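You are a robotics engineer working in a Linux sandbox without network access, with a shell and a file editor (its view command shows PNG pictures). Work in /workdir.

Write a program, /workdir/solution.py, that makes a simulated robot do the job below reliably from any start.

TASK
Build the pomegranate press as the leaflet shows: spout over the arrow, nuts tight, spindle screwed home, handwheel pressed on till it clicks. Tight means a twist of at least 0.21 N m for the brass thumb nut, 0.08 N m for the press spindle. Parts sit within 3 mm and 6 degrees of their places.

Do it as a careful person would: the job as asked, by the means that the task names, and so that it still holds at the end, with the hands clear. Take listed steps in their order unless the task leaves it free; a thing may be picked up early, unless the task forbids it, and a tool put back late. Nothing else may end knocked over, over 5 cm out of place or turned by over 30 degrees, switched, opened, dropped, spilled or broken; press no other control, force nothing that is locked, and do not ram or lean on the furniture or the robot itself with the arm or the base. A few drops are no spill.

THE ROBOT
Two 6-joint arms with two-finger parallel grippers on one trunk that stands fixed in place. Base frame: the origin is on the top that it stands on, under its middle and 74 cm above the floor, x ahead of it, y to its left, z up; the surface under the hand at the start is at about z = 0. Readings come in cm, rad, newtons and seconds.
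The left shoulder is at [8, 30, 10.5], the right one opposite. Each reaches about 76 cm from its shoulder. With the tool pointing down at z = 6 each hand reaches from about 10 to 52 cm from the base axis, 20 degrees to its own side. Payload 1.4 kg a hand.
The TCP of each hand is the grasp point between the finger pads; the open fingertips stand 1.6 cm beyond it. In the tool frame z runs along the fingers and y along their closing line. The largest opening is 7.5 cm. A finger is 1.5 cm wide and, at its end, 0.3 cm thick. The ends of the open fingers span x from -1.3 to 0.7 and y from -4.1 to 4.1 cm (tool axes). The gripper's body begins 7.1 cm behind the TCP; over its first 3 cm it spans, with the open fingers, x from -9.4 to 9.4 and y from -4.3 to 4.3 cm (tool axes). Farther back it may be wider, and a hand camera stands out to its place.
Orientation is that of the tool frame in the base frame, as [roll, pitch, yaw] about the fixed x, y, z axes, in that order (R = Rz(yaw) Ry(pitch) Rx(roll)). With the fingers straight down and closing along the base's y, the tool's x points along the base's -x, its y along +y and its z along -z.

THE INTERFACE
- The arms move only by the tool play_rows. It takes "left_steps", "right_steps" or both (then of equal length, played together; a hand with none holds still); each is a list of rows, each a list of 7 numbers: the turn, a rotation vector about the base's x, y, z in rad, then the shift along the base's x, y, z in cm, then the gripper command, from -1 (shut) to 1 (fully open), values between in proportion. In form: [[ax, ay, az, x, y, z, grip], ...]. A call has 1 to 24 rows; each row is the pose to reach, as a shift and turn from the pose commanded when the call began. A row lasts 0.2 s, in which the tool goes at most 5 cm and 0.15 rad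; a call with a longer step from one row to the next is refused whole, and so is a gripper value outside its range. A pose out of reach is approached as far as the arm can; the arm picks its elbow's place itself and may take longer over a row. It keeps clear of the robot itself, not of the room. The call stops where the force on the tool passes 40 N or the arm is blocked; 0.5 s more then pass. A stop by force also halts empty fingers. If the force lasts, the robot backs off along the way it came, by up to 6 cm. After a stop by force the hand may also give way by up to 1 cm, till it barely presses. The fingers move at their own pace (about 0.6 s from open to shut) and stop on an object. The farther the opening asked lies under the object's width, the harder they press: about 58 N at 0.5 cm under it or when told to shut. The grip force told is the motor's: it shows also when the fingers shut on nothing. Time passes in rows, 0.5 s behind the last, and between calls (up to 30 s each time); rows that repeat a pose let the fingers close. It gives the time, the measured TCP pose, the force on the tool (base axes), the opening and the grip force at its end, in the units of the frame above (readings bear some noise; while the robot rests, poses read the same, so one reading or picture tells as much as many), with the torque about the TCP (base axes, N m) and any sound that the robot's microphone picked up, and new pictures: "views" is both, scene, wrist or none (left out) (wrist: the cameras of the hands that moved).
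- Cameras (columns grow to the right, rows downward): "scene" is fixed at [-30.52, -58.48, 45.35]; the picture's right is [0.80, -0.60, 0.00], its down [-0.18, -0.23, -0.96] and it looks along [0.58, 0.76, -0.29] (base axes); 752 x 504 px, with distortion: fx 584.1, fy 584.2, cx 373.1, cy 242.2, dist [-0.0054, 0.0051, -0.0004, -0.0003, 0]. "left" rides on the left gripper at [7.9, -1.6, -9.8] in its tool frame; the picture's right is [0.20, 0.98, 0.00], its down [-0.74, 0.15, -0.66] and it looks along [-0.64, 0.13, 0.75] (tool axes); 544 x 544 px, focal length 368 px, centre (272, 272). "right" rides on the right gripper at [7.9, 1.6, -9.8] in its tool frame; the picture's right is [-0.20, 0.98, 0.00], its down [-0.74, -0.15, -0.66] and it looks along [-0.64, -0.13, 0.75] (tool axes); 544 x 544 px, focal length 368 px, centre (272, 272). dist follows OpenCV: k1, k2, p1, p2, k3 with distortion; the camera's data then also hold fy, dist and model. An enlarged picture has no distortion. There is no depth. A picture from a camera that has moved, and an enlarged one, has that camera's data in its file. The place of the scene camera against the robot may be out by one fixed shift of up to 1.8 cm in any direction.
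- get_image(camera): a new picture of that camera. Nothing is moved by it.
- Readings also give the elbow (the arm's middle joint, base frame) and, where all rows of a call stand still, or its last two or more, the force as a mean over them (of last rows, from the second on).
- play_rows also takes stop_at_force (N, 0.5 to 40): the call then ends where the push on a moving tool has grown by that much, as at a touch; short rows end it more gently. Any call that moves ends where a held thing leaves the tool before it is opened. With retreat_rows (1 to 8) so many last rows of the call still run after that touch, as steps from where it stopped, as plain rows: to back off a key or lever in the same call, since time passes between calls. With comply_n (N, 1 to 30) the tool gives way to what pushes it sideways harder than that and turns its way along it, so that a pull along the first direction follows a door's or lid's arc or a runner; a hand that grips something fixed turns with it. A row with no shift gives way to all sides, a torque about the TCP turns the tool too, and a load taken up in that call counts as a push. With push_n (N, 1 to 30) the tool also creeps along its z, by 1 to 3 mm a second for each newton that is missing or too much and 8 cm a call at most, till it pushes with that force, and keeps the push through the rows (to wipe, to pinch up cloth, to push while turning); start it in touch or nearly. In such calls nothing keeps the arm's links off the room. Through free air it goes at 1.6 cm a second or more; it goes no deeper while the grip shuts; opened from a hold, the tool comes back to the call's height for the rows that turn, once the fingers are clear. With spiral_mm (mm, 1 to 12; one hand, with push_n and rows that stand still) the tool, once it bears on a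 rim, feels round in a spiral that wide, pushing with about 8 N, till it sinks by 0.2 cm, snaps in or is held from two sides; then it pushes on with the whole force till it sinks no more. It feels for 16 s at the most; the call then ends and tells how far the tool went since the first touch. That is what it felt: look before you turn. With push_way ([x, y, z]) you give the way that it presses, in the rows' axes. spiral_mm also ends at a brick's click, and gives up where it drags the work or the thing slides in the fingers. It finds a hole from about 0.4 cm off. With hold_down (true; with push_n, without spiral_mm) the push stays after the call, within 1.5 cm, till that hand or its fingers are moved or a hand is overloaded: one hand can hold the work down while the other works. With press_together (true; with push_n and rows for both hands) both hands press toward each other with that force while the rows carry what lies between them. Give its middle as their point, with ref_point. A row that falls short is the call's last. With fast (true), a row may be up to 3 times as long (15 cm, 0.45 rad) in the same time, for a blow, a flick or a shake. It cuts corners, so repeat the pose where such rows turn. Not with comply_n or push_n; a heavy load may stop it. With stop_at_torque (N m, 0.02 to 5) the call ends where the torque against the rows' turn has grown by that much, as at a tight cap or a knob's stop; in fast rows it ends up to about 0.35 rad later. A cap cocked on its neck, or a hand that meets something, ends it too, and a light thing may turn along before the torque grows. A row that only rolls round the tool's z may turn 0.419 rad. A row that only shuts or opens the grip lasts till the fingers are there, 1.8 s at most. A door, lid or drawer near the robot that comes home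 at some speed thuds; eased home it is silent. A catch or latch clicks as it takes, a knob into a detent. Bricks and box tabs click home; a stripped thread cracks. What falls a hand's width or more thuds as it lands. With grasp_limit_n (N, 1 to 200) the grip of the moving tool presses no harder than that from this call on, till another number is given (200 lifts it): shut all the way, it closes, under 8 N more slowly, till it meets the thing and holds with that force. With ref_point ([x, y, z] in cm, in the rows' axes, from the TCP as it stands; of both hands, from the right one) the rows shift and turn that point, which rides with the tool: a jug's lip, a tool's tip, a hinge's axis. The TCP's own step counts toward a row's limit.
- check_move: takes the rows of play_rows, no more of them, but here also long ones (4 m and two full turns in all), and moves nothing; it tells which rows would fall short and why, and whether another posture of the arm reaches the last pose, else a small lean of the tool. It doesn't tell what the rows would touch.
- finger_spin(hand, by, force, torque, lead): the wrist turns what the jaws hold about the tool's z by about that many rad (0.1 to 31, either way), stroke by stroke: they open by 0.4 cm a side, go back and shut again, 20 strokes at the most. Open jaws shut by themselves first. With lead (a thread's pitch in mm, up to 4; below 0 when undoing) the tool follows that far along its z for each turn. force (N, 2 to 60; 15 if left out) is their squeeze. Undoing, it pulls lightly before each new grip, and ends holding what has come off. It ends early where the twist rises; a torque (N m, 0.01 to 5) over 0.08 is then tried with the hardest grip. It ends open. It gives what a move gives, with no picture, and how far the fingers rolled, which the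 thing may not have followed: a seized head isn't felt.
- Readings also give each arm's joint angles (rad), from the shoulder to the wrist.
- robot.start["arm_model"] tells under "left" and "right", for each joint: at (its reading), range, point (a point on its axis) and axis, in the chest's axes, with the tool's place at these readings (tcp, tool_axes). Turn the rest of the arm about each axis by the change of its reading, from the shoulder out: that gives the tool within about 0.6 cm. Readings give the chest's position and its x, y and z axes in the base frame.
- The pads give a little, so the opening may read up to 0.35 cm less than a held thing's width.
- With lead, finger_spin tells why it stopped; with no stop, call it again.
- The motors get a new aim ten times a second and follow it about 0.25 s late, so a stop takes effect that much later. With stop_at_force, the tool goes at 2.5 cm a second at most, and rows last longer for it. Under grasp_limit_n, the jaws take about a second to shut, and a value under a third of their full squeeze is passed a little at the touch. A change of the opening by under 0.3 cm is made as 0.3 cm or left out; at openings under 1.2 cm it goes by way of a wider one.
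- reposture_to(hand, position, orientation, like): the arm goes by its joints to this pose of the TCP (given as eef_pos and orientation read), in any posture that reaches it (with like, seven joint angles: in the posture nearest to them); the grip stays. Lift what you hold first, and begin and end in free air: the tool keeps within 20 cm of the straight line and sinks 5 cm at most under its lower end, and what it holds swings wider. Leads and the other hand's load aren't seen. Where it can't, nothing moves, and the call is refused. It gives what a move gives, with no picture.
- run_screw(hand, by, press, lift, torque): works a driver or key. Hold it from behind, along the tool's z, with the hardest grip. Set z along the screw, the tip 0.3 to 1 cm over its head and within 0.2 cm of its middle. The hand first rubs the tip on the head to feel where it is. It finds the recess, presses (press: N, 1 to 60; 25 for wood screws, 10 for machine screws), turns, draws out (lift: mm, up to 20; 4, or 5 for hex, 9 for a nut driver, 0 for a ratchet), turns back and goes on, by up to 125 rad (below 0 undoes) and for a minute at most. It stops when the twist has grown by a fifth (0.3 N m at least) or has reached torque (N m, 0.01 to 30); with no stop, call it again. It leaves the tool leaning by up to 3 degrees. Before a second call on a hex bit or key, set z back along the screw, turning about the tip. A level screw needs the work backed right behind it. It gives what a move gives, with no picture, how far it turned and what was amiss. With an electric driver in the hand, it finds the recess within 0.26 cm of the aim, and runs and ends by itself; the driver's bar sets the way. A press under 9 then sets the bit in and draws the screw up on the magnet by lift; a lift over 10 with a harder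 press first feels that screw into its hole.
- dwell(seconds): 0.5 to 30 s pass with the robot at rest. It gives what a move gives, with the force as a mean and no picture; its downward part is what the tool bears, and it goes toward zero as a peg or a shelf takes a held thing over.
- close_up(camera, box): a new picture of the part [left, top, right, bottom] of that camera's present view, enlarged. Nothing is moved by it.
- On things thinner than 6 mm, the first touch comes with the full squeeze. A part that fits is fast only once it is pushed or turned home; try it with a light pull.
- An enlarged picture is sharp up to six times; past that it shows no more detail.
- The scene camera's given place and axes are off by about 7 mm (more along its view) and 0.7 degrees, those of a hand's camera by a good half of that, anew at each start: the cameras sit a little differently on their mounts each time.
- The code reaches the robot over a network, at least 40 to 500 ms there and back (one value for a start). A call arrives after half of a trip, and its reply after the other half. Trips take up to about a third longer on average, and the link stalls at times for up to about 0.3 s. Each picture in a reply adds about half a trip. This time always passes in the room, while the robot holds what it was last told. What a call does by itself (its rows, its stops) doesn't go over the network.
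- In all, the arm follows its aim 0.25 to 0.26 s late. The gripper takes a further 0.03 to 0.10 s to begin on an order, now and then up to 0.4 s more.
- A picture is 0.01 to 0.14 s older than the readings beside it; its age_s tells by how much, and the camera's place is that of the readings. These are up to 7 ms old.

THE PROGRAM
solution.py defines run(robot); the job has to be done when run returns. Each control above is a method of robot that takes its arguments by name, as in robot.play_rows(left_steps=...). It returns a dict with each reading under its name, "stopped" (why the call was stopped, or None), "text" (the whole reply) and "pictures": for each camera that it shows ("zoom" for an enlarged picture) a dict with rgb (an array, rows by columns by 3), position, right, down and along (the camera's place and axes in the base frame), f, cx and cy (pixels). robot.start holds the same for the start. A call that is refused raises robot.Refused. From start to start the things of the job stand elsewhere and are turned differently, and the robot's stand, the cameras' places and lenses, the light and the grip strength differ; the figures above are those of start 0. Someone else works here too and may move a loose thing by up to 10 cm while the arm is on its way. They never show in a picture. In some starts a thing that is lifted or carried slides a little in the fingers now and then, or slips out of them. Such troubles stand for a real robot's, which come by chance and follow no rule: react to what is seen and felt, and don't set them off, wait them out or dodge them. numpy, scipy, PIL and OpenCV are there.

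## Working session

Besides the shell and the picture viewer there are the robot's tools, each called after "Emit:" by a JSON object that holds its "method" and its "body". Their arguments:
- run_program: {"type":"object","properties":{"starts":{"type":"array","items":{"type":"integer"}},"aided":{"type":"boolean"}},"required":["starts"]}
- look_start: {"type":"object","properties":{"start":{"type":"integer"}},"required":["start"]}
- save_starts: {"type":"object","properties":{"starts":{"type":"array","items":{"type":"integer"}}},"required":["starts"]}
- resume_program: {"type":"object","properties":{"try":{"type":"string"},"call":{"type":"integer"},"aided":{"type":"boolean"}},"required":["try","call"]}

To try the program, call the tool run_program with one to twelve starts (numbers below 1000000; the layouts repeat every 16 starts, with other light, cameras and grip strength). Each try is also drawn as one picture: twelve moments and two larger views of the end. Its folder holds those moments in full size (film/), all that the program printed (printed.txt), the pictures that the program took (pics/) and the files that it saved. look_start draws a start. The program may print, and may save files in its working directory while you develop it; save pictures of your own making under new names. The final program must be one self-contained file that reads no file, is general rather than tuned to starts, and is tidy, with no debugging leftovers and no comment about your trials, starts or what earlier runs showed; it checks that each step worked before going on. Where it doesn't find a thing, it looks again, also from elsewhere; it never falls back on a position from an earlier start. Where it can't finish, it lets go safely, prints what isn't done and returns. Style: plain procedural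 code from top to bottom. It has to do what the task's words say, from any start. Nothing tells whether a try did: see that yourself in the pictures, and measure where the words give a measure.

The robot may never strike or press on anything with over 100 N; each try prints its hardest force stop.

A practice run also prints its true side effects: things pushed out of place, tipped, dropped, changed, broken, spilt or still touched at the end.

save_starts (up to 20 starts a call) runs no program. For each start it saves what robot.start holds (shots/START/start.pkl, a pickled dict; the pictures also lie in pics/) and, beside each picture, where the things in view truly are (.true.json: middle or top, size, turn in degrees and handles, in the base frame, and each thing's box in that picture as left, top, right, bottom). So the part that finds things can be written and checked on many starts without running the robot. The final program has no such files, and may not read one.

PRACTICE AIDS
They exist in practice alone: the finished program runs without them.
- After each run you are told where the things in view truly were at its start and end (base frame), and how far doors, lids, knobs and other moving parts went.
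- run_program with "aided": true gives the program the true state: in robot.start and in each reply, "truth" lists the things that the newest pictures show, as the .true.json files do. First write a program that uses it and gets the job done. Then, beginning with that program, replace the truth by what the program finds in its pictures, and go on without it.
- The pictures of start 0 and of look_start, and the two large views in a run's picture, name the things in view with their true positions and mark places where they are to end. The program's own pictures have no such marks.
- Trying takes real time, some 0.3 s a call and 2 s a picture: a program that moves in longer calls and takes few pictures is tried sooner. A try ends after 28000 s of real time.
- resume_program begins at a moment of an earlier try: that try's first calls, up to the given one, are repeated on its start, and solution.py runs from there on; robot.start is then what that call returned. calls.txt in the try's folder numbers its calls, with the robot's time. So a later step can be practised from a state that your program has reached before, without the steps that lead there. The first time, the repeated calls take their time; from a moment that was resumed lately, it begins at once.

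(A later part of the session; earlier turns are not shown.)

```bash
cd /workdir && cat src/4_*
```

```text
# ---------------------------------------------------------------- edges in pictures

def project(shot, points):
    """Pixels of points that are given in the camera's frame."""
    return points[..., :2] * (shot["f"] / points[..., 2:].clip(1)) + shot["centre"]


def edge_geometry(shot, view, edges):
    """Pixels and normals of edge samples, and how the pixels move with a twist of the model."""
    points = carry(view, edges[:, :3])
    depth = points[:, 2:].clip(1)
    rates = (view[:2, :3] - (points[:, :2] / depth)[:, :, None] * view[2, :3]) * (shot["f"] / depth)[:, :, None]
    normals = unit(np.einsum("nij,nj->ni", rates, edges[:, 3:6]))[:, ::-1] * [1, -1]
    return project(shot, points), normals, np.concatenate([np.cross(edges[:, None, :3], rates), rates], 2)


def edge_maps(shot, blur):
    """For twelve directions, how surely an edge runs near each pixel; a low middle value where nothing is seen."""
    maps = shot["maps"]
    if not maps:
        level = cv2.blur(shot["image"][..., :1], (7, 7))[..., None] + 25
        across, down = (cv2.Sobel(shot["image"], -1, *order, scale=0.125) / level for order in ((1, 0), (0, 1)))
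        xx, yy, xy = (across * across).sum(2), (down * down).sum(2), (across * down).sum(2)
        power = np.array([(xx - yy) * float(np.cos(angle)) + xy * float(2 * np.sin(angle)) - (xx + yy) / 2
                          for angle in np.arange(12) * np.pi / 6]).clip(0)
        maps["raw"] = power / (power + 0.025 ** 2) * shot["open"]
    if blur not in maps:
        kernel = cv2.getStructuringElement(cv2.MORPH_ELLIPSE, (blur | 1, blur | 1))
        maps[blur] = np.array([np.where(shot["open"], cv2.GaussianBlur(cv2.dilate(one, kernel), (0, 0), blur / 2), 0.3)
                               for one in maps["raw"]])
    return maps[blur]


def edge_score(shot, pixels, normals, weights, blur):
    """How well each set of pixels lies on edges with these normals."""
    maps = edge_maps(shot, blur)
    bins = np.rint(np.arctan2(normals[:, 1], normals[:, 0]) * 12 / np.pi).astype(np.int32) % 12
    pixels = (pixels + 0.5).astype(np.int32).clip(0, len(maps[0]) - 1)
    return maps.ravel()[(bins * len(maps[0]) + pixels[..., 1]) * len(maps[0]) + pixels[..., 0]] @ (weights / weights.sum())


def nearest_edges(shot, pixels, normals, reach):
    """How far along each normal the nearest clear edge lies, and its contrast."""
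    ways = np.arange(-reach - 1, reach + 1.01, 0.5)
    line = pixels[:, None] + ways[:, None] * normals[:, None]
    colours = sum(cv2.remap(shot["image"], (line + aside * normals[:, None, ::-1] * [1, -1]).astype(np.float32), None,
                            cv2.INTER_LINEAR, borderMode=cv2.BORDER_REPLICATE) for aside in (-1.5, 0, 1.5)) / 3
    slope = norm(colours[:, 2:] - colours[:, :-2], axis=2) / (colours[..., 0].mean(1, keepdims=True) + 25)
    before, middle, after = slope[:, :-2], slope[:, 1:-1], slope[:, 2:]
    peaks = middle * ((middle >= before) & (middle > after))
    best = np.arange(len(pixels)), np.argmax(np.sqrt(peaks) * np.exp(-0.5 * np.square(ways[2:-2] / (0.6 * reach))), 1)
    bend = np.minimum(before[best] - 2 * middle[best] + after[best], -1e-6)
    return ways[2:-2][best[1]] + 0.25 * ((before[best] - after[best]) / bend).clip(-1, 1), peaks[best]


def search_pose(shot, view, edges, root):
    """Tries many twists of a model (root times unit normal numbers) and narrows down on the best one."""
    edges = edges[np.linspace(0, len(edges) - 1, min(len(edges), 160)).astype(int)]
    pixels, normals, motion = edge_geometry(shot, view, edges)
    _, sizes, ways = np.linalg.svd((motion @ root).reshape(-1, 6) / np.sqrt(len(edges)), full_matrices=False)
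    if sizes[0] < 1.0:
        return np.zeros(6)
    sizes, ways, random = sizes[sizes > 0.25], ways[sizes > 0.25], WORLD["random"]
    motion = (motion @ root @ ways.T).reshape(-1, len(sizes)).astype(np.float32)
    tries = random.normal(0, 1.2, (int(np.clip(100 * sizes[0] * sizes[:3].mean(), 500, 5000)), len(sizes)))
    for blur in [blur for blur in (8, 8, 4, 4, 2, 2, 1, 1) if blur <= max(2, 1.5 * sizes[0])]:
        moved = pixels.astype(np.float32) + (tries.astype(np.float32) @ motion.T).reshape(len(tries), -1, 2)
        scores = edge_score(shot, moved, normals, edges[:, 6], blur) - 0.005 * np.square(tries).sum(1)
        best = tries[np.argsort(-scores)[:max(12, len(tries) // 40)]]
        tries = np.vstack([best, best.repeat(20, 0) + random.normal(0, np.minimum(0.6 * blur / sizes, 0.7), (20 * len(best), len(sizes)))])
    return tries[0] @ ways


def match(shot, view, cov, edges_from):
    """Fits a model's edges to a picture.

    view carries the model into the camera's frame and cov is the covariance of
    that pose.  Gives the twist found, the edges' information on it, the share
    of the edges that were there, and their number; None if too little is in view.
    """
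    edges = edges_from(view)
    if edges[:, 6].sum() < 10:
        return None
    values, vectors = np.linalg.eigh(cov)
    root = vectors * np.sqrt(values.clip(0))
    guess = search_pose(shot, view, edges, root)
    for stage, reach in enumerate((3.5, 3, 2, 2, 2)):
        moved = view @ twist(root @ guess)
        edges = edges_from(moved) if stage == 0 and guess.any() else edges
        if edges[:, 6].sum() < 10:
            return None
        pixels, normals, motion = edge_geometry(shot, moved, edges)
        offsets, contrast = nearest_edges(shot, pixels, normals, reach)
        rates = np.einsum("ni,nij->nj", normals, motion)
        weights = edges[:, 6] * np.square((contrast / 0.06).clip(0, 1) / (1 + np.square(offsets / (0.35 * reach)))) / 0.6 ** 2
        information = rates.T * weights @ rates
        pull = rates.T @ (weights * offsets) + information @ root @ guess
        guess = np.linalg.solve(np.eye(6) + root.T @ information @ root, root.T @ pull)
    there = (contrast / 0.035).clip(0, 1) ** 2 * (np.abs(offsets) < 1.0)
    return dict(twist=root @ guess, information=information, pull=pull, surprise=norm(guess), pixels=pixels,
                share=there @ edges[:, 6] / edges[:, 6].sum(), count=edges[:, 6].sum(), there=there)


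# ---------------------------------------------------------------- the filter

def camera_of(shot):
    return tool_at(shot["side"], shot["joints"]) @ ARMS[shot["side"]]["mount"]


def fade_wobble(side, kept):
    """Keeps only a share of what is known of a hand's wobble."""
    arm, own = ARMS[side], slice(ARMS[side]["first"] + 6, ARMS[side]["first"] + 12)
    arm["wobble"] = arm["wobble"] * kept
    WORLD["cov"][own] *= kept
    WORLD["cov"][:, own] *= kept
    WORLD["cov"][own, own] += np.diag((1 - kept ** 2) * WOBBLE ** 2)


def take_shot(side):
    """Takes a picture with a hand's camera.  The hand's wobble fades with the way gone since the last one."""
    arm, picture = ARMS[side], WORLD["robot"].get_image(camera=side)["pictures"][side]
    place = shift(*(picture["position"] - arm["origin"]))
    place[:3, :3] = Rotation.from_matrix(np.transpose([picture[key] for key in ("right", "down", "along")])).as_matrix()
    joints = inverse(side, place @ inv(MOUNT[side]))
    arm["joints"] = joints if joint_room(joints) > -0.5 else arm["joints"]
    fade_wobble(side, np.exp(-(norm(arm["joints"] - arm["seen_at"]) / 0.8) ** 1.5 - 0.04))
    arm["seen_at"] = arm["joints"]
    colours = cv2.GaussianBlur(picture["rgb"].astype(np.float32), (0, 0), 0.7)
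    shot = dict(side=side, joints=arm["joints"], opening=arm["opening"], f=picture["f"], maps={}, colours=colours,
                centre=np.array([picture["cx"], picture["cy"]]) - 0.5, open=np.ones(colours.shape[:2], bool),
                image=cv2.transform(colours, np.array([[1 / 3, 1 / 3, 1 / 3], [2, -2, 0], [0, 1.5, -1.5]])))
    if arm["opening"] > 7.4 and not arm["load"] and arm.setdefault("finger_fits", 0) < 6:
        fit_fingers(shot)
    grid = np.stack(np.meshgrid(*[np.arange(1.5, len(colours), 4)] * 2), -1).reshape(-1, 2)
    rays = carry(arm["mount"], np.c_[(grid - shot["centre"]) / shot["f"], np.ones(len(grid))] * 30)
    covered = hidden_by_hand(arm["opening"], arm["mount"][:3, 3], rays).reshape(len(colours) // 4, -1).repeat(4, 0).repeat(4, 1)
    shot.update(open=np.pad(~covered[2:-2, 2:-2], 2), maps={}, grey=np.log(np.median(colours[covered], 0) + 5))
    for thing in THINGS:
        if not thing["hand"] and not thing["fixed"] and thing["kind"] != "base":
            loosen(thing, spread_of(thing["pose"], 0, 0.1, 0.01, 0))
    return shot


def hand_rates(side, joints):
    """The tool's twist in its own frame for each of the filter's unknowns."""
    arm, rates = ARMS[side], np.zeros((6, len(WORLD["cov"])))
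    rates[:, arm["first"]:arm["first"] + 12] = np.c_[tool_jacobian(side, joints + arm["offsets"]), np.eye(6)]
    return rates


def view_rates(shot, thing):
    """A thing's twist against the camera for each of the filter's unknowns."""
    side, pose = shot["side"], pose_of(thing)
    rates = own_rates(thing["first"]) - adjoint(inv(pose) @ camera_of(shot)) @ own_rates(ARMS[side]["first"] + 12)
    rates -= adjoint(inv(pose) @ tool_at(side, shot["joints"])) @ hand_rates(side, shot["joints"])
    if thing["hand"]:
        rates += adjoint(inv(thing["pose"])) @ hand_rates(thing["hand"], ARMS[thing["hand"]]["joints"])
    return rates


def update(rates, information, pull, blur=0.015):
    """Takes a measurement of a twist into the filter; blur (cm) stands for what the models miss."""
    damping = inv(np.eye(6) + information @ np.diag(np.repeat([blur / 10, blur], 3) ** 2))
    information, pull, cov = damping @ information, damping @ pull, WORLD["cov"]
    gain = cov @ rates.T @ inv(np.eye(6) + information @ rates @ cov @ rates.T)
    change, cov = gain @ pull, cov - gain @ information @ rates @ cov
    WORLD["cov"] = (cov + cov.T) / 2
    for arm in ARMS.values():
        offsets, wobble, mount = change[arm["first"]:arm["first"] + 18].reshape(3, 6)
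        arm.update(offsets=arm["offsets"] + offsets, wobble=arm["wobble"] + wobble, mount=arm["mount"] @ twist(mount))
    for thing in THINGS:
        thing["pose"] = thing["pose"] @ twist(change[thing["first"]:thing["first"] + 6])


def fit_fingers(shot):
    """Finds the camera's place on the hand from the outline of the open fingers."""
    arm, edges = ARMS[shot["side"]], finger_edges()
    rates = -adjoint(arm["mount"]) @ own_rates(arm["first"] + 12)
    fit = match(shot, inv(arm["mount"]), rates @ WORLD["cov"] @ rates.T, lambda view: edges)
    note("fingers", shot["side"], fit["share"], fit["surprise"])  #DBG
    if fit["share"] > 0.7:
        update(rates, fit["information"], fit["pull"])
        arm["finger_fits"] += 1


def seen_by(shot, points, skip=None):
    """Which points (camera frame) lie in the picture with no finger and no known thing before them."""
    camera, pixels = camera_of(shot), project(shot, points)
    seen = (pixels > 4).all(1) & (pixels < len(shot["image"]) - 5).all(1) & (points[:, 2] > 3)
    mount = ARMS[shot["side"]]["mount"]
    seen[seen] = ~hidden_by_hand(shot["opening"], mount[:3, 3], carry(mount, points[seen]))
    for other in THINGS:
        if other is not skip and not other["lost"] and seen.any():
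            frame, kind = inv(pose_of(other)) @ camera, KINDS[other["kind"]]
            middle = carry(inv(frame), kind["middle"][None])[0]
            if kind["radius"] > 20 or norm(np.cross(unit(points[seen]), middle), axis=1).min() < kind["radius"] + 0.2:
                seen[seen] = ~hidden_by(kind["solids"], frame[:3, 3], carry(frame, points[seen]), 0.08)
    return seen


def edges_in_view(shot, kind, view, skip=None):
    middle = carry(view, KINDS[kind]["middle"][None])[0]
    if np.abs(middle[:2]).max() > 0.75 * middle[2] + 1.3 * KINDS[kind]["radius"]:
        return np.zeros((0, 7))
    step = min(5.5 * norm(middle) / shot["f"], KINDS[kind]["radius"] / 7)
    edges = model_edges(KINDS[kind]["solids"], inv(view)[:3, 3], step)
    return edges[seen_by(shot, carry(view, edges[:, :3]), skip)]


def tints(shot, points):
    """The colours at points (camera frame), judged against the grey of the gripper."""
    columns, rows = np.moveaxis(np.rint(project(shot, points)).astype(int).clip(0, len(shot["colours"]) - 1), -1, 0)
    red, green, blue = np.moveaxis(np.log(shot["colours"][rows, columns] + 5) - shot["grey"], -1, 0)
    return np.stack([red - green, green - blue, green], -1), shot["open"][rows, columns]


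def has_colour(kind, colours):
    low, high = np.transpose(KINDS[kind]["colour"])
    return ((colours > low) & (colours < high)).all(-1)


def colour_fits(shot, kind, view, skip=None):
    """Whether a model's pixels have its colour."""
    points = carry(view, KINDS[kind]["skin"])
    points = points[seen_by(shot, points - 0.7 * unit(points), skip)]
    WORLD["colour"] = np.median(tints(shot, points)[0], 0) if len(points) else None  #DBG
    return len(points) > 0 and has_colour(kind, np.median(tints(shot, points)[0], 0))


def fit_thing(shot, thing, extra=0):
    """Fits one thing and, if it is there, takes it into the filter.  None if it is out of view.

    extra is a covariance by which it may have moved unseen.
    """
    rates, view = view_rates(shot, thing), inv(camera_of(shot)) @ pose_of(thing)
    free = np.array([1, 1, KINDS[thing["kind"]]["folds"] != ROUND, 1, 1, 1])
    cov = rates @ WORLD["cov"] @ rates.T + extra * np.outer(free, free)
    fit = match(shot, view, cov, lambda view: edges_in_view(shot, thing["kind"], view, thing))
    if fit is None:
        return None
    there = fit["share"] > KINDS[thing["kind"]]["share"] + 3 / fit["count"] and fit["surprise"] < 5.5
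    if there and np.trace(cov[3:, 3:]) > 0.5:
        there = colour_fits(shot, thing["kind"], view @ twist(fit["twist"]), thing)
    shot.setdefault("fits", []).append((thing["kind"], there, fit))  #DBG
    if there:
        loosen(thing, extra * np.ones((6, 6)))
        update(rates, fit["information"], fit["pull"])
    if there or fit["count"] > 30:
        thing["misses"] = 0 if there else thing.get("misses", 0) + 1
    return there


def observe(side, focus=None, extra=0):
    """Takes a picture and fits all that it shows, the surest things first.

    The shot tells whether the thing in focus, which may have moved by extra, was there.
    """
    shot = take_shot(side)
    others = [thing for thing in THINGS if thing is not focus and not thing["lost"] and not thing["fixed"]
              and thing["hand"] in (None, side)]
    for thing in sorted(others, key=lambda thing: (thing["kind"] != "base", -KINDS[thing["kind"]]["radius"])):
        fit_thing(shot, thing)
    shot["there"] = focus and fit_thing(shot, focus, extra)
    show(shot)  #DBG
    return shot


# ---------------------------------------------------------------- finding things

def candidates(shot, kind, rest, around, within):
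    """Poses in which a kind of thing, resting in this way, would explain edges of the picture; the best first."""
    camera, model, found = inv(camera_of(shot)), KINDS[kind], [np.zeros((0, 5))]
    folds = model["folds"] if abs(rest[2, 2]) > 0.99 else 1
    cells = np.stack(np.meshgrid(np.arange(-10, 75, 9.0), np.arange(-65, 110, 9.0), 0.0), -1).reshape(-1, 3)
    local = carry(camera, cells + [0, 0, model["middle"][2] / 2])
    cells = cells[(np.abs(local[:, :2]).max(1) < 0.74 * local[:, 2] + 4) & (local[:, 1] < 0.45 * local[:, 2] + 4)
                  & (norm(local, axis=1) < 62) & (norm(cells[:, :2] - around[:2], axis=1) < within + 6)]
    from_above = model_edges(model["solids"], inv(rest) @ [0.01, 0.02, 60, 1] @ np.eye(4, 3), model["radius"] / 6)
    for cell in cells:
        pixel = norm(carry(camera, cell[None])) / shot["f"]
        blur = 8 if model["radius"] / pixel > 45 else 4
        ways = np.arange(-4.5, 4.5, 0.85 * blur * pixel)
        moves = np.stack(np.meshgrid(ways, ways, 0.0), -1).reshape(-1, 3)
        steps = (moves @ camera[:3, :3].T).astype(np.float32)
        turns = 1 if folds == ROUND or kind == "pan" else int(2 * np.pi / folds * model["radius"] / pixel / (1.5 * blur)) + 1
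        yaws, scores = np.arange(turns) * 2 * np.pi / folds / turns, []
        for view in camera @ shift(*cell) @ turn(2, yaws) @ rest:
            edges = model_edges(model["solids"], inv(view)[:3, 3], model["radius"] / 6) if turns == 1 else from_above
            points, normals = carry(view, edges[:, :3]).astype(np.float32), edge_geometry(shot, view, edges)[1]
            scores.append(edge_score(shot, project(shot, points + steps[:, None]), normals, edges[:, 6], blur))
        found.append(np.c_[cell + moves, np.max(scores, 0), yaws[np.argmax(scores, 0)]][np.max(scores, 0) > 0.4])
    found, poses, skin = np.vstack(found), [], model["skin"][::len(model["skin"]) // 30 + 1]
    colours, seen = tints(shot, carry(camera @ shift(*found[:, :3].T) @ turn(2, found[:, 4]) @ rest, skin))
    found[:, 3] += 0.4 * ((has_colour(kind, colours) & seen).sum(1) / (seen.sum(1) + 1)).clip(max=0.6)
    while len(found) and len(poses) < 40:
        x, y, _, _, yaw = found[np.argmax(found[:, 3])]
        poses.append(shift(x, y) @ turn(2, yaw) @ rest)
        found = found[norm(found[:, :2] - [x, y], axis=1) > 1.3]
    return poses


def could_lie(kind, pose):
    """Whether a thing in this pose would rest on something, and not inside the robot or a known thing."""
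    balls = KINDS[kind]["balls"]
    centres = carry(pose, balls[:, :3])[:, None]
    gaps = np.min([gaps_to(solids, at, centres, np.zeros(1)) for solids, at in obstacles()], 0)
    return (gaps - balls[:, 3] < -0.35).mean() < 0.12 and (np.minimum(gaps, centres[:, 0, 2]) - balls[:, 3]).min() < 0.45


def turned_round(shot, kind, pose):
    """Other turns in which a part would look much the same; for the pan, the one in which its spout shows."""
    if kind != "pan":
        angles = np.array([-15, 0, 15] if kind == "floor" else [180]) * DEG
        return shift(*pose[:3, 3]) @ turn(2, angles) @ shift(*-pose[:3, 3]) @ pose
    poses, scores = pose @ turn(2, np.arange(0, 360, 2) * DEG), []
    for view in inv(camera_of(shot)) @ poses:
        edges = model_edges(KINDS[kind]["solids"], inv(view)[:3, 3], 0.3)
        edges = edges[norm(edges[:, :2], axis=1) > 7.2]
        colours = tints(shot, carry(view, np.array([[0, -7.8, 1], [0, -8.4, 1], [0, -9, 1]])))[0]
        scores.append(len(edges) > 10 and edge_score(shot, *edge_geometry(shot, view, edges)[:2], edges[:, 6], 2)
                      + 0.2 * has_colour(kind, colours).mean())
    note("spout", max(scores), np.sort(scores)[-10])  #DBG
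    return [poses[np.argmax(scores)]] if max(scores) > 0.72 else []


def try_pose(shot, thing, pose):
    """Fits a thing near a guessed pose.  Gives the merit of the fit, the pose found and the fit."""
    kind, model = thing["kind"], KINDS[thing["kind"]]
    set_pose(thing, pose, spread_of(pose, 1.5 if abs(pose[2, 2]) < 0.99 else 0, 30, 5, model["perch"]))
    thing["lost"] = True
    rates, view = view_rates(shot, thing), inv(camera_of(shot)) @ pose
    cov = rates @ WORLD["cov"] @ rates.T
    drift = np.vstack([np.cross(np.eye(3), model["middle"]), np.eye(3)])
    sight = np.cross(unit(inv(view)[:3, 3] - model["middle"]), drift).T
    pinned = np.vstack([sight / 0.4, np.r_[pose[2, :3], 0, 0, 0] * model["radius"] / 0.6])
    cov = cov - cov @ pinned.T @ inv(np.eye(4) + pinned @ cov @ pinned.T) @ pinned @ cov
    fit = match(shot, view, cov, lambda view: edges_in_view(shot, kind, view))
    if not fit or not colour_fits(shot, kind, view @ twist(fit["twist"])) or not could_lie(kind, pose @ twist(fit["twist"])):
        return 0, pose, fit
    whole = model_edges(model["solids"], inv(view)[:3, 3], min(5.5 * norm(view[:3, 3]) / shot["f"], model["radius"] / 7))
    merit = fit["share"] - 0.4 * max(0, 0.8 - fit["count"] / whole[:, 6].sum()) - 2 / fit["count"] - 0.003 * fit["surprise"] ** 2
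    CANDS.append((len(LOG), kind, pose @ twist(fit["twist"]), merit, fit["share"], fit["count"], WORLD["colour"]))  #DBG
    return merit, pose, fit


def detect(shot, thing, rests, around=np.zeros(2), within=200):
    """Looks for a lost thing in a picture; tells whether it is found."""
    kind, camera, tried = thing["kind"], inv(camera_of(shot)), [(0, None, None)]
    for rest in rests:
        poses = [pose for pose in candidates(shot, kind, rest, around, within) if colour_fits(shot, kind, camera @ pose)
                 and not any(name == kind and norm(place - middle_of(kind, pose)) < 2.5 for name, place in WORLD["decoys"])]
        tried += [try_pose(shot, thing, pose) for pose in poses[:4]]
    merit, pose, fit = max(tried, key=lambda one: one[0])
    if merit > 0.4 and KINDS[kind]["folds"] in (1, 8):
        tried = [try_pose(shot, thing, other) for other in turned_round(shot, kind, pose @ twist(fit["twist"]))]
        merit, pose, fit = max(tried + [(merit * (kind != "pan"), pose, fit)], key=lambda one: one[0])
    note("detect", kind, merit, pose is not None and pose[:3, 3]) if merit > 0.5 else None  #DBG
    if merit < KINDS[kind]["share"] + 0.13:
        return False
    set_pose(thing, pose, spread_of(pose, 1.5 if abs(pose[2, 2]) < 0.99 else 0, 30, 5, KINDS[kind]["perch"]))
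    update(view_rates(shot, thing), fit["information"], fit["pull"])
    shot.setdefault("fits", []).append((kind, True, fit))  #DBG
    show(shot)  #DBG
    return True
```

```bash
cd /workdir && cat src/5_*
```

```text
# ---------------------------------------------------------------- keeping clear

ARM_BALLS = np.array([[0, 0, 0, 5, 4.6], [0, 0, 0, 13, 4.0], [0, 0, 0, 20, 4.0], [1, 0, 0, 0, 5.2], [1, 6, 0, 6, 4.2],
                      [1, 12, 0, 6, 3.4], [1, 18, 0, 6, 3.4], [2, 0, 0, 0, 4.4], [2, 0, 0, -4.5, 4.4]])   # link, centre, radius
ROBOT_BODY = [disc(5.5, 0, 80)] + [disc(5.5, 0, 11, at=shift(6, 30 * sign)) for sign in SIDES.values()]
PARKED = np.array([-0.5, -0.55, 1.5, 1.25, np.pi / 2, 0])       # where an arm waits while the other one works


def arm_balls(side, joints, opening, load=None):
    """Centres and radii of balls that fill the arm, the hand and its load (kind, pose in the hand)."""
    frames, balls = links(side, joints + ARMS[side]["offsets"]), hand_balls(side, round(opening, 1))
    if load:
        lining = KINDS[load[0]]["balls"]
        balls = np.vstack([balls, np.c_[carry(load[1], lining[:, :3]), lining[:, 3]]])
    centres = [carry(frames[int(ball[0])], ball[None, 1:4]) for ball in ARM_BALLS]
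    centres.append(carry(frames[-1] @ twist(ARMS[side]["wobble"]), balls[:, :3]))
    return np.concatenate(centres, -2), np.r_[ARM_BALLS[:, 4], balls[:, 3]]


def load_of(side):
    thing = ARMS[side]["load"]
    return thing and (thing["kind"], thing["pose"])


def gaps_to(solids, pose, centres, radii):
    """The least gap from each set of balls to a model; exact up to 3 cm."""
    gaps = np.full(len(centres), 3.0)
    pieces = [piece for piece in solids if piece["solid"]]
    reach = max([0] + [norm(piece["middle"]) + piece["radius"] for piece in pieces]) + 3 + radii
    rows, balls = np.nonzero(np.square(centres - pose[:3, 3]).sum(-1) < reach ** 2)
    for piece in pieces if len(rows) else ():
        points = carry(inv(pose @ piece["at"]), centres[rows, balls])
        near = (np.abs(points[:, :2]) - piece["half"]).max(1) < 3 + radii[balls]
        np.minimum.at(gaps, rows[near], slab_distance(piece, points[near]) - radii[balls[near]])
    return gaps


def clearance(side, joints, opening, load=None, ignore=()):
    """The least gap from the arm to the table, the things and the robot, for each row of joint readings."""
    centres, radii = arm_balls(side, np.reshape(joints, (-1, 6)), opening, load)
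    hand, big = slice(len(ARM_BALLS), None), radii > 1.3
    gaps = [(centres[..., 2] - radii).min(1)]
    gaps += [(norm(centres[:, hand] - centres[:, k, None], axis=2) - radii[hand]).min(1) - radii[k] for k in range(3)]
    gaps += [gaps_to([piece], np.eye(4), centres[:, hand], radii[hand]) for piece in WORLD["keep_out"]]
    gaps += [gaps_to(solids, pose, centres[:, 1:], radii[1:]) for solids, pose in obstacles(ignore)]
    parked = np.array([frame[:3, 3] for frame in links(other_side(side), PARKED)])
    gaps.append((norm(centres[:, big, None] - parked, axis=3) - radii[big, None]).min((1, 2)) - 15)
    return np.min(gaps, 0).clip(max=3)


def other_side(side):
    return "right" if side == "left" else "left"


def well_clear(side, joints, terminals):
    """Which postures are high and clear enough; less is asked near and straight above the terminals (tool pose, gap)."""
    tools, gap, height = tool_at(side, joints), 2.0, 13.0
    for tool, its_gap in terminals:
        aside = norm(tools[:, :2, 3] - tool[:2, 3], axis=1)
        gap = np.minimum(gap, min(1.5, its_gap - 0.25) + 0.08 * aside + 0.7 * norm((tools - tool)[:, :3, :3], axis=(1, 2)))
        height = np.minimum(height, tool[2, 3] - 1 + 0.5 * aside)
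    return ((tools[:, 2, 3] > height) & (joint_room(inverse(side, forward(side, joints))) > -0.01)
            & (clearance(side, joints, ARMS[side]["opening"], load_of(side)) > gap))


def leg_is_free(side, begin, end, terminals):
    rough = arm_balls(side, np.linspace(begin, end, 6), ARMS[side]["opening"], load_of(side))[0]
    path = np.linspace(begin, end, int(norm(np.diff(rough, axis=0), axis=2).max(1).sum() / 1.2) + 3)
    return well_clear(side, path[2::4], terminals).all() and well_clear(side, path, terminals).all()


def route(side, goal):
    """Joint waypoints from here to the goal, on a random road map; None if there is no way."""
    ends, random = np.array([ARMS[side]["joints"], goal]), WORLD["random"]
    tools = tool_at(side, ends)
    terminals = list(zip(tools, clearance(side, ends, ARMS[side]["opening"], load_of(side))))
    if leg_is_free(side, *ends, terminals):
        return ends
    moves = [(0, 0, z) for z in (2, 4, 7, 11, 15)] + [(way * np.cos(angle), way * np.sin(angle), z) for way, z in (
        (4, 2), (7, 7), (11, 5)) for angle in np.arange(12) * np.pi / 6]
    exits = joints_for(side, shift(*np.transpose(moves))[:, None] @ tools).reshape(-1, 6)
    for count in (200, 500, 600, 600, 600):
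        nodes = ends[0] + random.uniform(-0.3, 1.3, (count, 1)).clip(0, 1) * (ends[1] - ends[0])
        nodes += random.uniform(0.2, 1, (count, 1)) * random.normal([0, -0.25, -0.35, 0, 0, 0], [0.3, 0.25, 0.25, 0.2, 0.25, 0.4], (count, 6))
        nodes[:, 3] = nodes[:, 3].clip(max=JOINT_HIGH[3] - 0.05)
        nodes = np.vstack([nodes, exits])
        nodes = nodes[joint_room(nodes) > 0.03]
        nodes = np.vstack([ends, nodes[well_clear(side, nodes, terminals)]])
        cost, checked = norm((nodes[:, None] - nodes) * [1.5, 1.5, 1.2, 0.8, 0.6, 0.4], axis=2) ** 1.15 + 0.25, set()
        for _ in range(count // 2):
            before, chain = dijkstra(cost, indices=0, return_predecessors=True)[1], [1]
            while chain[0] > 0:
                chain.insert(0, before[chain[0]])
            if chain[0] < 0:
                break
            for a, b in zip(chain, chain[1:]):
                if (a, b) not in checked and not leg_is_free(side, nodes[a], nodes[b], terminals):
                    near_a, near_b = cost[a] < 0.5, cost[b] < 0.5
                    near_a[a] = near_b[b] = True
                    cost *= 1 + 0.25 * (np.outer(near_a, near_b) | np.outer(near_b, near_a)) * (cost > 0.5)
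                    cost[a, b] = cost[b, a] = 0
                    break
                checked.add((a, b))
            else:
                return nodes[chain]
    return None


# ---------------------------------------------------------------- moving

def take_readings(reply):
    for side, arm in ARMS.items():
        joints = inverse(side, read_pose(reply, side))
        arm["joints"] = joints if joint_room(joints) > -0.5 else np.delete(reply[side + "_joint angles"], 2)
        arm["opening"] = max(reply[side + "_gripper_width"], 0.0)
    return reply


def play(side, path, grip=None, **options):
    """Plays joint readings as rows.  The aim leads each joint by its sag and by the slack that its friction leaves."""
    arm, last, aims = ARMS[side], ARMS[side]["joints"], [ARMS[side]["command"]]
    arm["grip"] = arm["grip"] if grip is None else float(np.clip(grip, 0, 7.5))
    for joints in path:
        arm["way"], last = (arm["way"] + (joints - last) / (0.11 * DEG)).clip(-1, 1), joints
        start, step = aims[-1], untwist(inv(aims[-1]) @ forward(side, joints + arm["lead"][:, 0] + arm["lead"][:, 1] * arm["way"]))
        count = int(max(norm(step[:3]) / 0.148, norm(step[3:]) / 4.8)) + 1
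        aims += [start @ twist(step * (k + 1) / count) for k in range(count)]
    for first in range(1, len(aims), 24):
        reply = send_rows(side, aims[first:first + 24], **options)
        if reply["stopped"]:
            break
    return reply


def send_rows(side, aims, **options):
    arm = ARMS[side]
    rows = [[*untwist(aim @ inv(arm["command"]))[:3].tolist(), *(aim - arm["command"])[:3, 3].tolist(),
             arm["grip"] / 3.75 - 1] for aim in aims]
    reply = take_readings(WORLD["robot"].play_rows(**{side + "_steps": rows}, **options))
    reply["stopped"] = reply["stopped"] or "out of reach" in reply["text"]
    reply["stopped"] = reply["stopped"] or "push_n" in options
    arm["command"] = forward(side, arm["joints"]) if reply["stopped"] else aims[-1]
    arm["astray"] = arm["astray"] or bool(reply["stopped"])
    return reply


def set_grip(side, opening, **options):
    """Moves the fingers alone; returns the opening that they end at."""
    ARMS[side]["grip"] = float(np.clip(opening, 0, 7.5))
    send_rows(side, [ARMS[side]["command"]] * 3, **options)
    return ARMS[side]["opening"]


def resync(side):
    """After a stop the commanded pose is unknown; an absolute move on the spot makes it known again."""
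    arm = ARMS[side]
    aim = forward(side, arm["joints"] + arm["lead"][:, 0])
    take_readings(WORLD["robot"].reposture_to(
        hand=side, position=aim[:3, 3].tolist(), orientation=Rotation.from_matrix(aim[:3, :3]).as_euler("xyz").tolist(),
        like=np.insert(arm["joints"], 2, 0).tolist()))
    arm.update(command=aim, astray=False)


def paced(side, path, pace):
    """Rows along a fine joint path, at most pace cm apart, easing in and out."""
    steps = untwist(inv(forward(side, path[:-1])) @ forward(side, path[1:]))
    effort = np.max([norm(steps[:, :3], axis=1) / 0.135, norm(steps[:, 3:], axis=1) / pace,
                     np.abs(np.diff(path, axis=0)).max(1) / 0.17], 0)
    effort = np.r_[0, np.cumsum(effort + 1e-9)]
    count = int(effort[-1]) + 1 + min(3, int(effort[-1] * 1.5))
    speed = np.minimum(np.minimum(np.arange(count) + 1, (np.arange(count)[::-1] + 0.6) * 0.8), 2.0)
    marks = np.cumsum(speed) / speed.sum() * effort[-1]
    return np.transpose([np.interp(marks, effort, joint) for joint in path.T])


def learn_lead(side, start, goal):
    """Learns each joint's sag and slack from where a move through free air has ended."""
    arm, rates = ARMS[side], np.c_[np.ones(6), ARMS[side]["way"]]
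    arm["lead_cov"] += np.diag([0.35 * DEG, 0.08 * DEG]) ** 2 * (min(norm(goal - start), 1) + 0.01)
    shared = np.einsum("jab,jb->ja", arm["lead_cov"], rates)
    gain = shared / ((shared * rates).sum(1, keepdims=True) + (0.12 * DEG) ** 2)
    arm["lead"] = (arm["lead"] + gain * (goal - arm["joints"]).clip(-DEG, DEG)[:, None]).clip([-3 * DEG, 0], [3 * DEG, DEG])
    arm["lead_cov"] -= gain[:, :, None] * shared[:, None]


def straight(side, tool):
    """The joint readings along the straight way to a pose."""
    start = tool_at(side)
    step = untwist(inv(start) @ tool)
    path = joints_for(side, start @ np.array([twist(step * part) for part in np.linspace(0, 1, 13)]))
    if joint_room(path).min() < -0.03:
        raise Trouble("a straight move is out of reach")
    return path


def glide(side, tool, pace=1.2, touch=False, grip=None):
    """Moves the tool straight to a pose; touch says that it may meet something."""
    path = straight(side, tool)
    if play(side, paced(side, path, pace), grip)["stopped"] and not touch:
        raise Trouble("the arm was stopped on its way")
    if not touch:
        learn_lead(side, path[0], path[-1])


def settle(side, tool, within, pace=1.2, point=(0, 0, 0)):
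    """Moves to a pose in free air and corrects till the point (tool frame) is that near."""
    for _ in range(4):
        miss = tool_at(side) - tool
        note("  settle", (miss @ [*point, 1])[:3], norm(miss[:3, :3]) / DEG / 1.41, *ARMS[side]["lead"].T / DEG)  #DBG
        if norm((miss @ [*point, 1])[:3] * [1, 1, 0.6]) < within and norm(miss[:3, :3]) < 1.2 * DEG:
            break
        glide(side, tool, pace)


def travel(side, goal, grip=None):
    """Goes to these joint readings by a free way; the fingers narrow at its start or widen at its end."""
    arm = ARMS[side]
    if goal is not PARKED:
        park(other_side(side))
    if arm["astray"]:
        resync(side)
    if grip is not None and grip < arm["grip"] - 0.3:
        set_grip(side, grip)
    waypoints = route(side, goal)
    if waypoints is None:
        raise Trouble("the arm finds no free way")
    rows = np.vstack([paced(side, np.linspace(a, b, 15), 4.0) for a, b in zip(waypoints, waypoints[1:])])
    if play(side, rows)["stopped"]:
        raise Trouble("the arm was stopped on its way")
    learn_lead(side, waypoints[0], goal)
    if grip is not None and abs(grip - arm["grip"]) > 0.3:
        set_grip(side, grip)


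def park(side):
    if norm(ARMS[side]["joints"] - PARKED) > 0.1:
        travel(side, PARKED)


def pointing(x, y, z, yaw=0.0, pitch=0.0):
    """A tool pose: fingers down, turned by yaw, their tips leaning away from the camera by pitch."""
    return shift(x, y, z) @ turn(2, yaw * DEG) @ turn(1, -pitch * DEG) @ DOWN


def views_of(side, place, distance, slant, avoid):
    """Costs and postures of the best views that show a place above the fingers, from about this far and slant,
    and not from the direction avoid."""
    tilt, around, roll = WORLD["random"].uniform(0, [60 * DEG, 2 * np.pi, 2 * np.pi], (20000, 3)).T
    aside, lower, farther = WORLD["random"].normal(0, 1.2, (3, 20000))
    sights = shift(*place) @ turn(2, around) @ turn(1, tilt) @ shift(z=distance * np.exp(0.16 * farther))
    joints = joints_for(side, sights @ DOWN @ turn(2, roll) @ turn(0, 0.06 * lower - 0.35) @ turn(1, 0.12 * aside) @ inv(MOUNT[side]))
    cost = (aside ** 2 + lower ** 2 + farther ** 2 + np.square((tilt / DEG - slant) / 15)
            + 8 * np.exp(-np.square(norm(sights[:, :3, 2] - avoid, axis=1) / 0.35))
            + 0.6 * norm(joints - ARMS[side]["joints"], axis=1) + 1.5 * (norm(ARMS[side]["joints"] - PARKED) < 0.1))
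    best = np.flatnonzero((joint_room(joints) > 0.05) & (cost < 18))
    best = best[tool_at(side, joints[best])[:, 2, 3] > 7]
    best = best[np.argsort(cost[best])[:700]]
    best = best[clearance(side, joints[best], 7.5, load_of(side)) > 2] if len(best) else best
    return [(cost[index], side, joints[index]) for index in best[:4]]


def look_at(place, distance, slant=0.0, avoid=np.zeros(3)):
    """Brings a hand's camera to where it sees a place well; gives that hand, or None if there is no such view."""
    for _, side, joints in sorted((view for side in SIDES for view in views_of(side, place, distance, slant, avoid)),
                                  key=lambda view: view[0]):
        if route(side, joints) is not None:
            travel(side, joints, None if ARMS[side]["load"] else 7.5)
            return side
    return None
```

```bash
cd /workdir && cat src/6_* src/8_*
```

```text
# ---------------------------------------------------------------- the survey

PARTS = ["full rack", "bar", "pan", "floor", "hoop", "full block", "plunger", "wheel", "nut", "nut", "spindle"]


def rests_of(kind, dropped=False):
    """The ways in which a kind of thing may lie, on the table or on top of other things."""
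    rests = KINDS[kind]["rests"] if dropped or kind == "nut" else [KINDS[kind]["rests"][kind == "spindle"]]
    heights = (0, 1.75, 4.0, 4.3, 6.05) if dropped else (0, 1.75) if kind == "nut" else (0,)
    return [shift(z=height) @ rest for height in heights for rest in rests]


def close_looks(thing, distance, slants=(10, 25, 0)):
    """Brings a camera to one view after another of where a thing is thought to be, and yields its hand."""
    place, avoid = middle_of(thing["kind"], thing["pose"]), np.zeros(3)
    place[2] = min(place[2], thing["pose"][2, 3] + 4)
    shape = moved_by(KINDS[thing["kind"]]["solids"], thing["pose"])
    for slant in slants:
        WORLD["keep_out"] += shape
        try:
            side = look_at(place, distance + 1.2 * KINDS[thing["kind"]]["radius"], slant, avoid)
        finally:
            del WORLD["keep_out"][-len(shape):]
        if side:
            avoid = unit((tool_at(side) @ MOUNT[side])[:3, 3] - place)
            yield side


def inspect(thing, rests, within=4.0):
    """Finds a thing afresh from near by, about where it was thought to be; tells whether it is there."""
    place, before = middle_of(thing["kind"], thing["pose"]), thing["pose"]
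    for side in close_looks(thing, 19 + within):
        thing["lost"] = True
        if detect(observe(side), thing, rests, place, within):
            return True
        thing["pose"] = before
    thing["lost"] = True
    return False


def search(things, places, distance, slant=0.0, dropped=False):
    """Looks at one place after another till all the lost things are found; a find counts after a second look."""
    WORLD["decoys"] = []
    for place in places:
        if not any(thing["lost"] for thing in things):
            break
        side = look_at(np.r_[place[:2], 0.0], distance, slant)
        shot = side and observe(side)
        for thing in [thing for thing in things
                      if shot and thing["lost"] and detect(shot, thing, rests_of(thing["kind"], dropped))]:
            place = middle_of(thing["kind"], thing["pose"])
            if not (confirm(thing) if thing["kind"] == "base" else inspect(thing, rests_of(thing["kind"], dropped))):
                thing["lost"] = True
                WORLD["decoys"].append((thing["kind"], place))
    return not any(thing["lost"] for thing in things)


def missing(kind):
    thing = add_thing(kind, np.eye(4), np.zeros((6, 6)))
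    thing["lost"] = True
    return thing


def round_the_base(across, ahead):
    """Places on the table in rows before and behind the base, as one winding way."""
    places = [(x, y, 0) for k, y in enumerate(ahead) for x in across[::1 - 2 * (k % 2)]]
    return [place for place in carry(things_of("base")[0]["pose"], np.array(places, float))
            if min(norm(place[:2] - [6, 30 * sign]) for sign in SIDES.values()) > 10]


def find_base():
    """Finds the base and turns its frame so that -y is its front, where the arrow is."""
    base = missing("base")
    WORLD["keep_out"] = [slab(45, 130, 1, -5, 20, at=shift(50)), slab(10, 130, 1, -5, 30, at=shift(68))]
    if not search([base], [(x, y) for x in (35, 22, 48) for y in (25, 5, 50, -15, -40)], 44):
        raise Trouble("the base of the press is not to be found")
    if base["pose"][0, 1] < 0:
        tie(base, base["pose"] @ turn(2, np.pi), adjoint(turn(2, np.pi)) @ own_rates(base["first"]))
    return base


def survey():
    """Lifts the hands and finds all the parts."""
    for side, sign in SIDES.items():
        take_shot(side)
        glide(side, pointing(36, 29.5 * sign, 29, 0, 32), 3.0)
        resync(side)
    base = find_base()
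    attach(base, "wall", shift(y=42.3), (0, 0, 0, 0))["fixed"] = True
    scenery = [attach(base, "leaflet", shift(y=22.6), (0.5, 0.7, 2, 0.05)), attach(base, "housing", shift(51.6, 12.4), (0, 1, 0.7, 0.1))]
    WORLD["keep_out"] = [slab(45, 130, 1, -5, 10, at=shift(50))] + [
        piece for aside in (-3.5, 3.5) for piece in moved_by(KINDS["leaflet"]["solids"], scenery[0]["pose"] @ shift(aside))]
    parts = [missing(kind) for kind in PARTS]
    search(parts, round_the_base((22, -26), (16,)) + round_the_base((-24, 26), (-10,)), 42)
    for thing in scenery:
        thing["fixed"] = True
    for ahead, slant in (((26, 10, -10), 0), ((32, 18, 2, -14), 20)):
        search(parts, round_the_base((38, 24, 8, -10, -24, -38), ahead), 32, slant, slant > 0)
    for holder, part, places, spreads in (("rack", "stave", RACK_PLACES, (1, 1, 0.06, 0.03)),
                                          ("block", "washer", BLOCK_PLACES, (0.5, 0, 0.1, 0.03))):
        for thing in things_of("full " + holder):
            thing["kind"] = holder
            for place in places:
                attach(thing, part, place, spreads)
    WORLD["keep_out"] = []
    return base


# ---------------------------------------------------------------- the steps

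def confirm(thing):
    """Looks from other sides whether a thing is about where it is thought to be."""
    return any(observe(side, thing, spread_of(thing["pose"], 2, 5, 0.3, 0.2))["there"]
               for side in close_looks(thing, 20, (20, 35)))


def locate(thing):
    """Finds a thing that is lost or in doubt: where it was, then near there, then all over the table."""
    kind = thing["kind"]
    if not thing["lost"] and (not thing.pop("doubt", False) or confirm(thing)):
        return
    WORLD["decoys"] = []
    if thing["pose"][:3, 3].any() and inspect(thing, rests_of(kind, True), 12):
        return
    for slant in (0, 25):
        if search([thing], round_the_base((36, 18, 0, -18, -36), (-14, 2, 18)), 32, slant, True):
            return
    raise Trouble("the " + kind + " is not to be found")


def set_down(side, pose):
    """Puts the held thing down on the table."""
    thing, base = ARMS[side]["load"], things_of("base")[0]
    costs = grasp_costs(side, thing, pose, held_grasp(thing), FITTINGS[thing["kind"]]["lift"])[0]
    offset = come_over(side, base, inv(base["pose"]) @ pose, costs, 0.5)
    sink(side, base, offset, 0.2)
    release(side, base, offset)
    thing["doubt"] = not observe(side, thing)["there"]


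def held_grasp(thing):
    return [(inv(thing["pose"]), thing["width"], 0)]


def get_rid_of_load(side):
    """Puts what a hand still holds down at the best free spot."""
    thing = ARMS[side]["load"]
    lift_clear(side)
    stops = stopovers(thing)
    costs = [grasp_costs(side, thing, stop, held_grasp(thing), FITTINGS[thing["kind"]]["lift"]).min() for stop in stops]
    if not np.isfinite(costs).any():
        raise Trouble("there is no room to put the " + thing["kind"] + " down")
    set_down(side, stops[np.argmin(costs)])


def move_aside(thing):
    locate(thing)
    side, grasp, alike, stop = plan(thing, None)
    pick(side, thing, grasp, alike)
    set_down(side, stop)


def neighbours(thing, gap):
    """The nuts and spindles that lie within this gap of a thing."""
    return [other for other in things_of("nut") + things_of("spindle") if other is not thing and not other["placed"]
            and gaps_to(KINDS[thing["kind"]]["solids"], thing["pose"], carry(other["pose"], KINDS[other["kind"]]["balls"][None, :, :3]),
                        KINDS[other["kind"]]["balls"][:, 3])[0] < gap]


def bring(thing, anchor, offset):
    """Takes a thing to just over its place, with a new grip on the way if need be; gives the hand and the place."""
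    for other in neighbours(thing, 0.4):
        if middle_of(other["kind"], other["pose"])[2] > middle_of(thing["kind"], thing["pose"])[2] + 1.2:
            move_aside(other)
    for _ in range(3):
        locate(thing)
        side, grasp, alike, stop = plan(thing, anchor["pose"] @ offset)
        pick(side, thing, grasp, alike)
        if stop is None:
            costs = goal_costs(side, thing, anchor["pose"] @ offset, held_grasp(thing))[0]
            return side, come_over(side, anchor, offset, costs, FITTINGS[thing["kind"]]["entry"])
        set_down(side, stop)
    raise Trouble("no grasp takes the " + thing["kind"] + " to its place")


def in_place(side, thing, anchor, offset):
    """Checks in a picture that a thing sits in its place."""
    if not (observe(side, thing)["there"] or confirm(thing)):
        thing["lost"] = True
        return False
    error = error_of(thing, anchor["pose"] @ offset)
    note("RESULT", thing["kind"], error[:3] / DEG, error[3:], true_near(thing), true_near(anchor))  #DBG
    return norm(error[3:]) < 0.28 and norm(error[:3]) < 5 * DEG


def set_in(thing, anchor, offset):
    """Sets a part into its place."""
    side, offset = bring(thing, anchor, offset)
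    insert(side, anchor, offset)
    release(side, anchor, offset)
    if not in_place(side, thing, anchor, offset):
        raise Trouble("the " + thing["kind"] + " does not sit in its place")


def persist(step, thing, anchor, offset):
    """Does a step; after a failure it frees the hands and tries again."""
    if thing["placed"]:  #DBG
        return  #DBG
    for tries_left in range(1, -1, -1):
        try:
            for side in SIDES:
                if ARMS[side]["load"]:
                    get_rid_of_load(side)
            step(thing, anchor, offset)
            thing["placed"] = True
            dump(thing["kind"])  #DBG
            return
        except Trouble as trouble:
            note("TROUBLE", trouble)  #DBG
            print(len(LOG), trouble)  #DBG
            if not tries_left:
                raise
```

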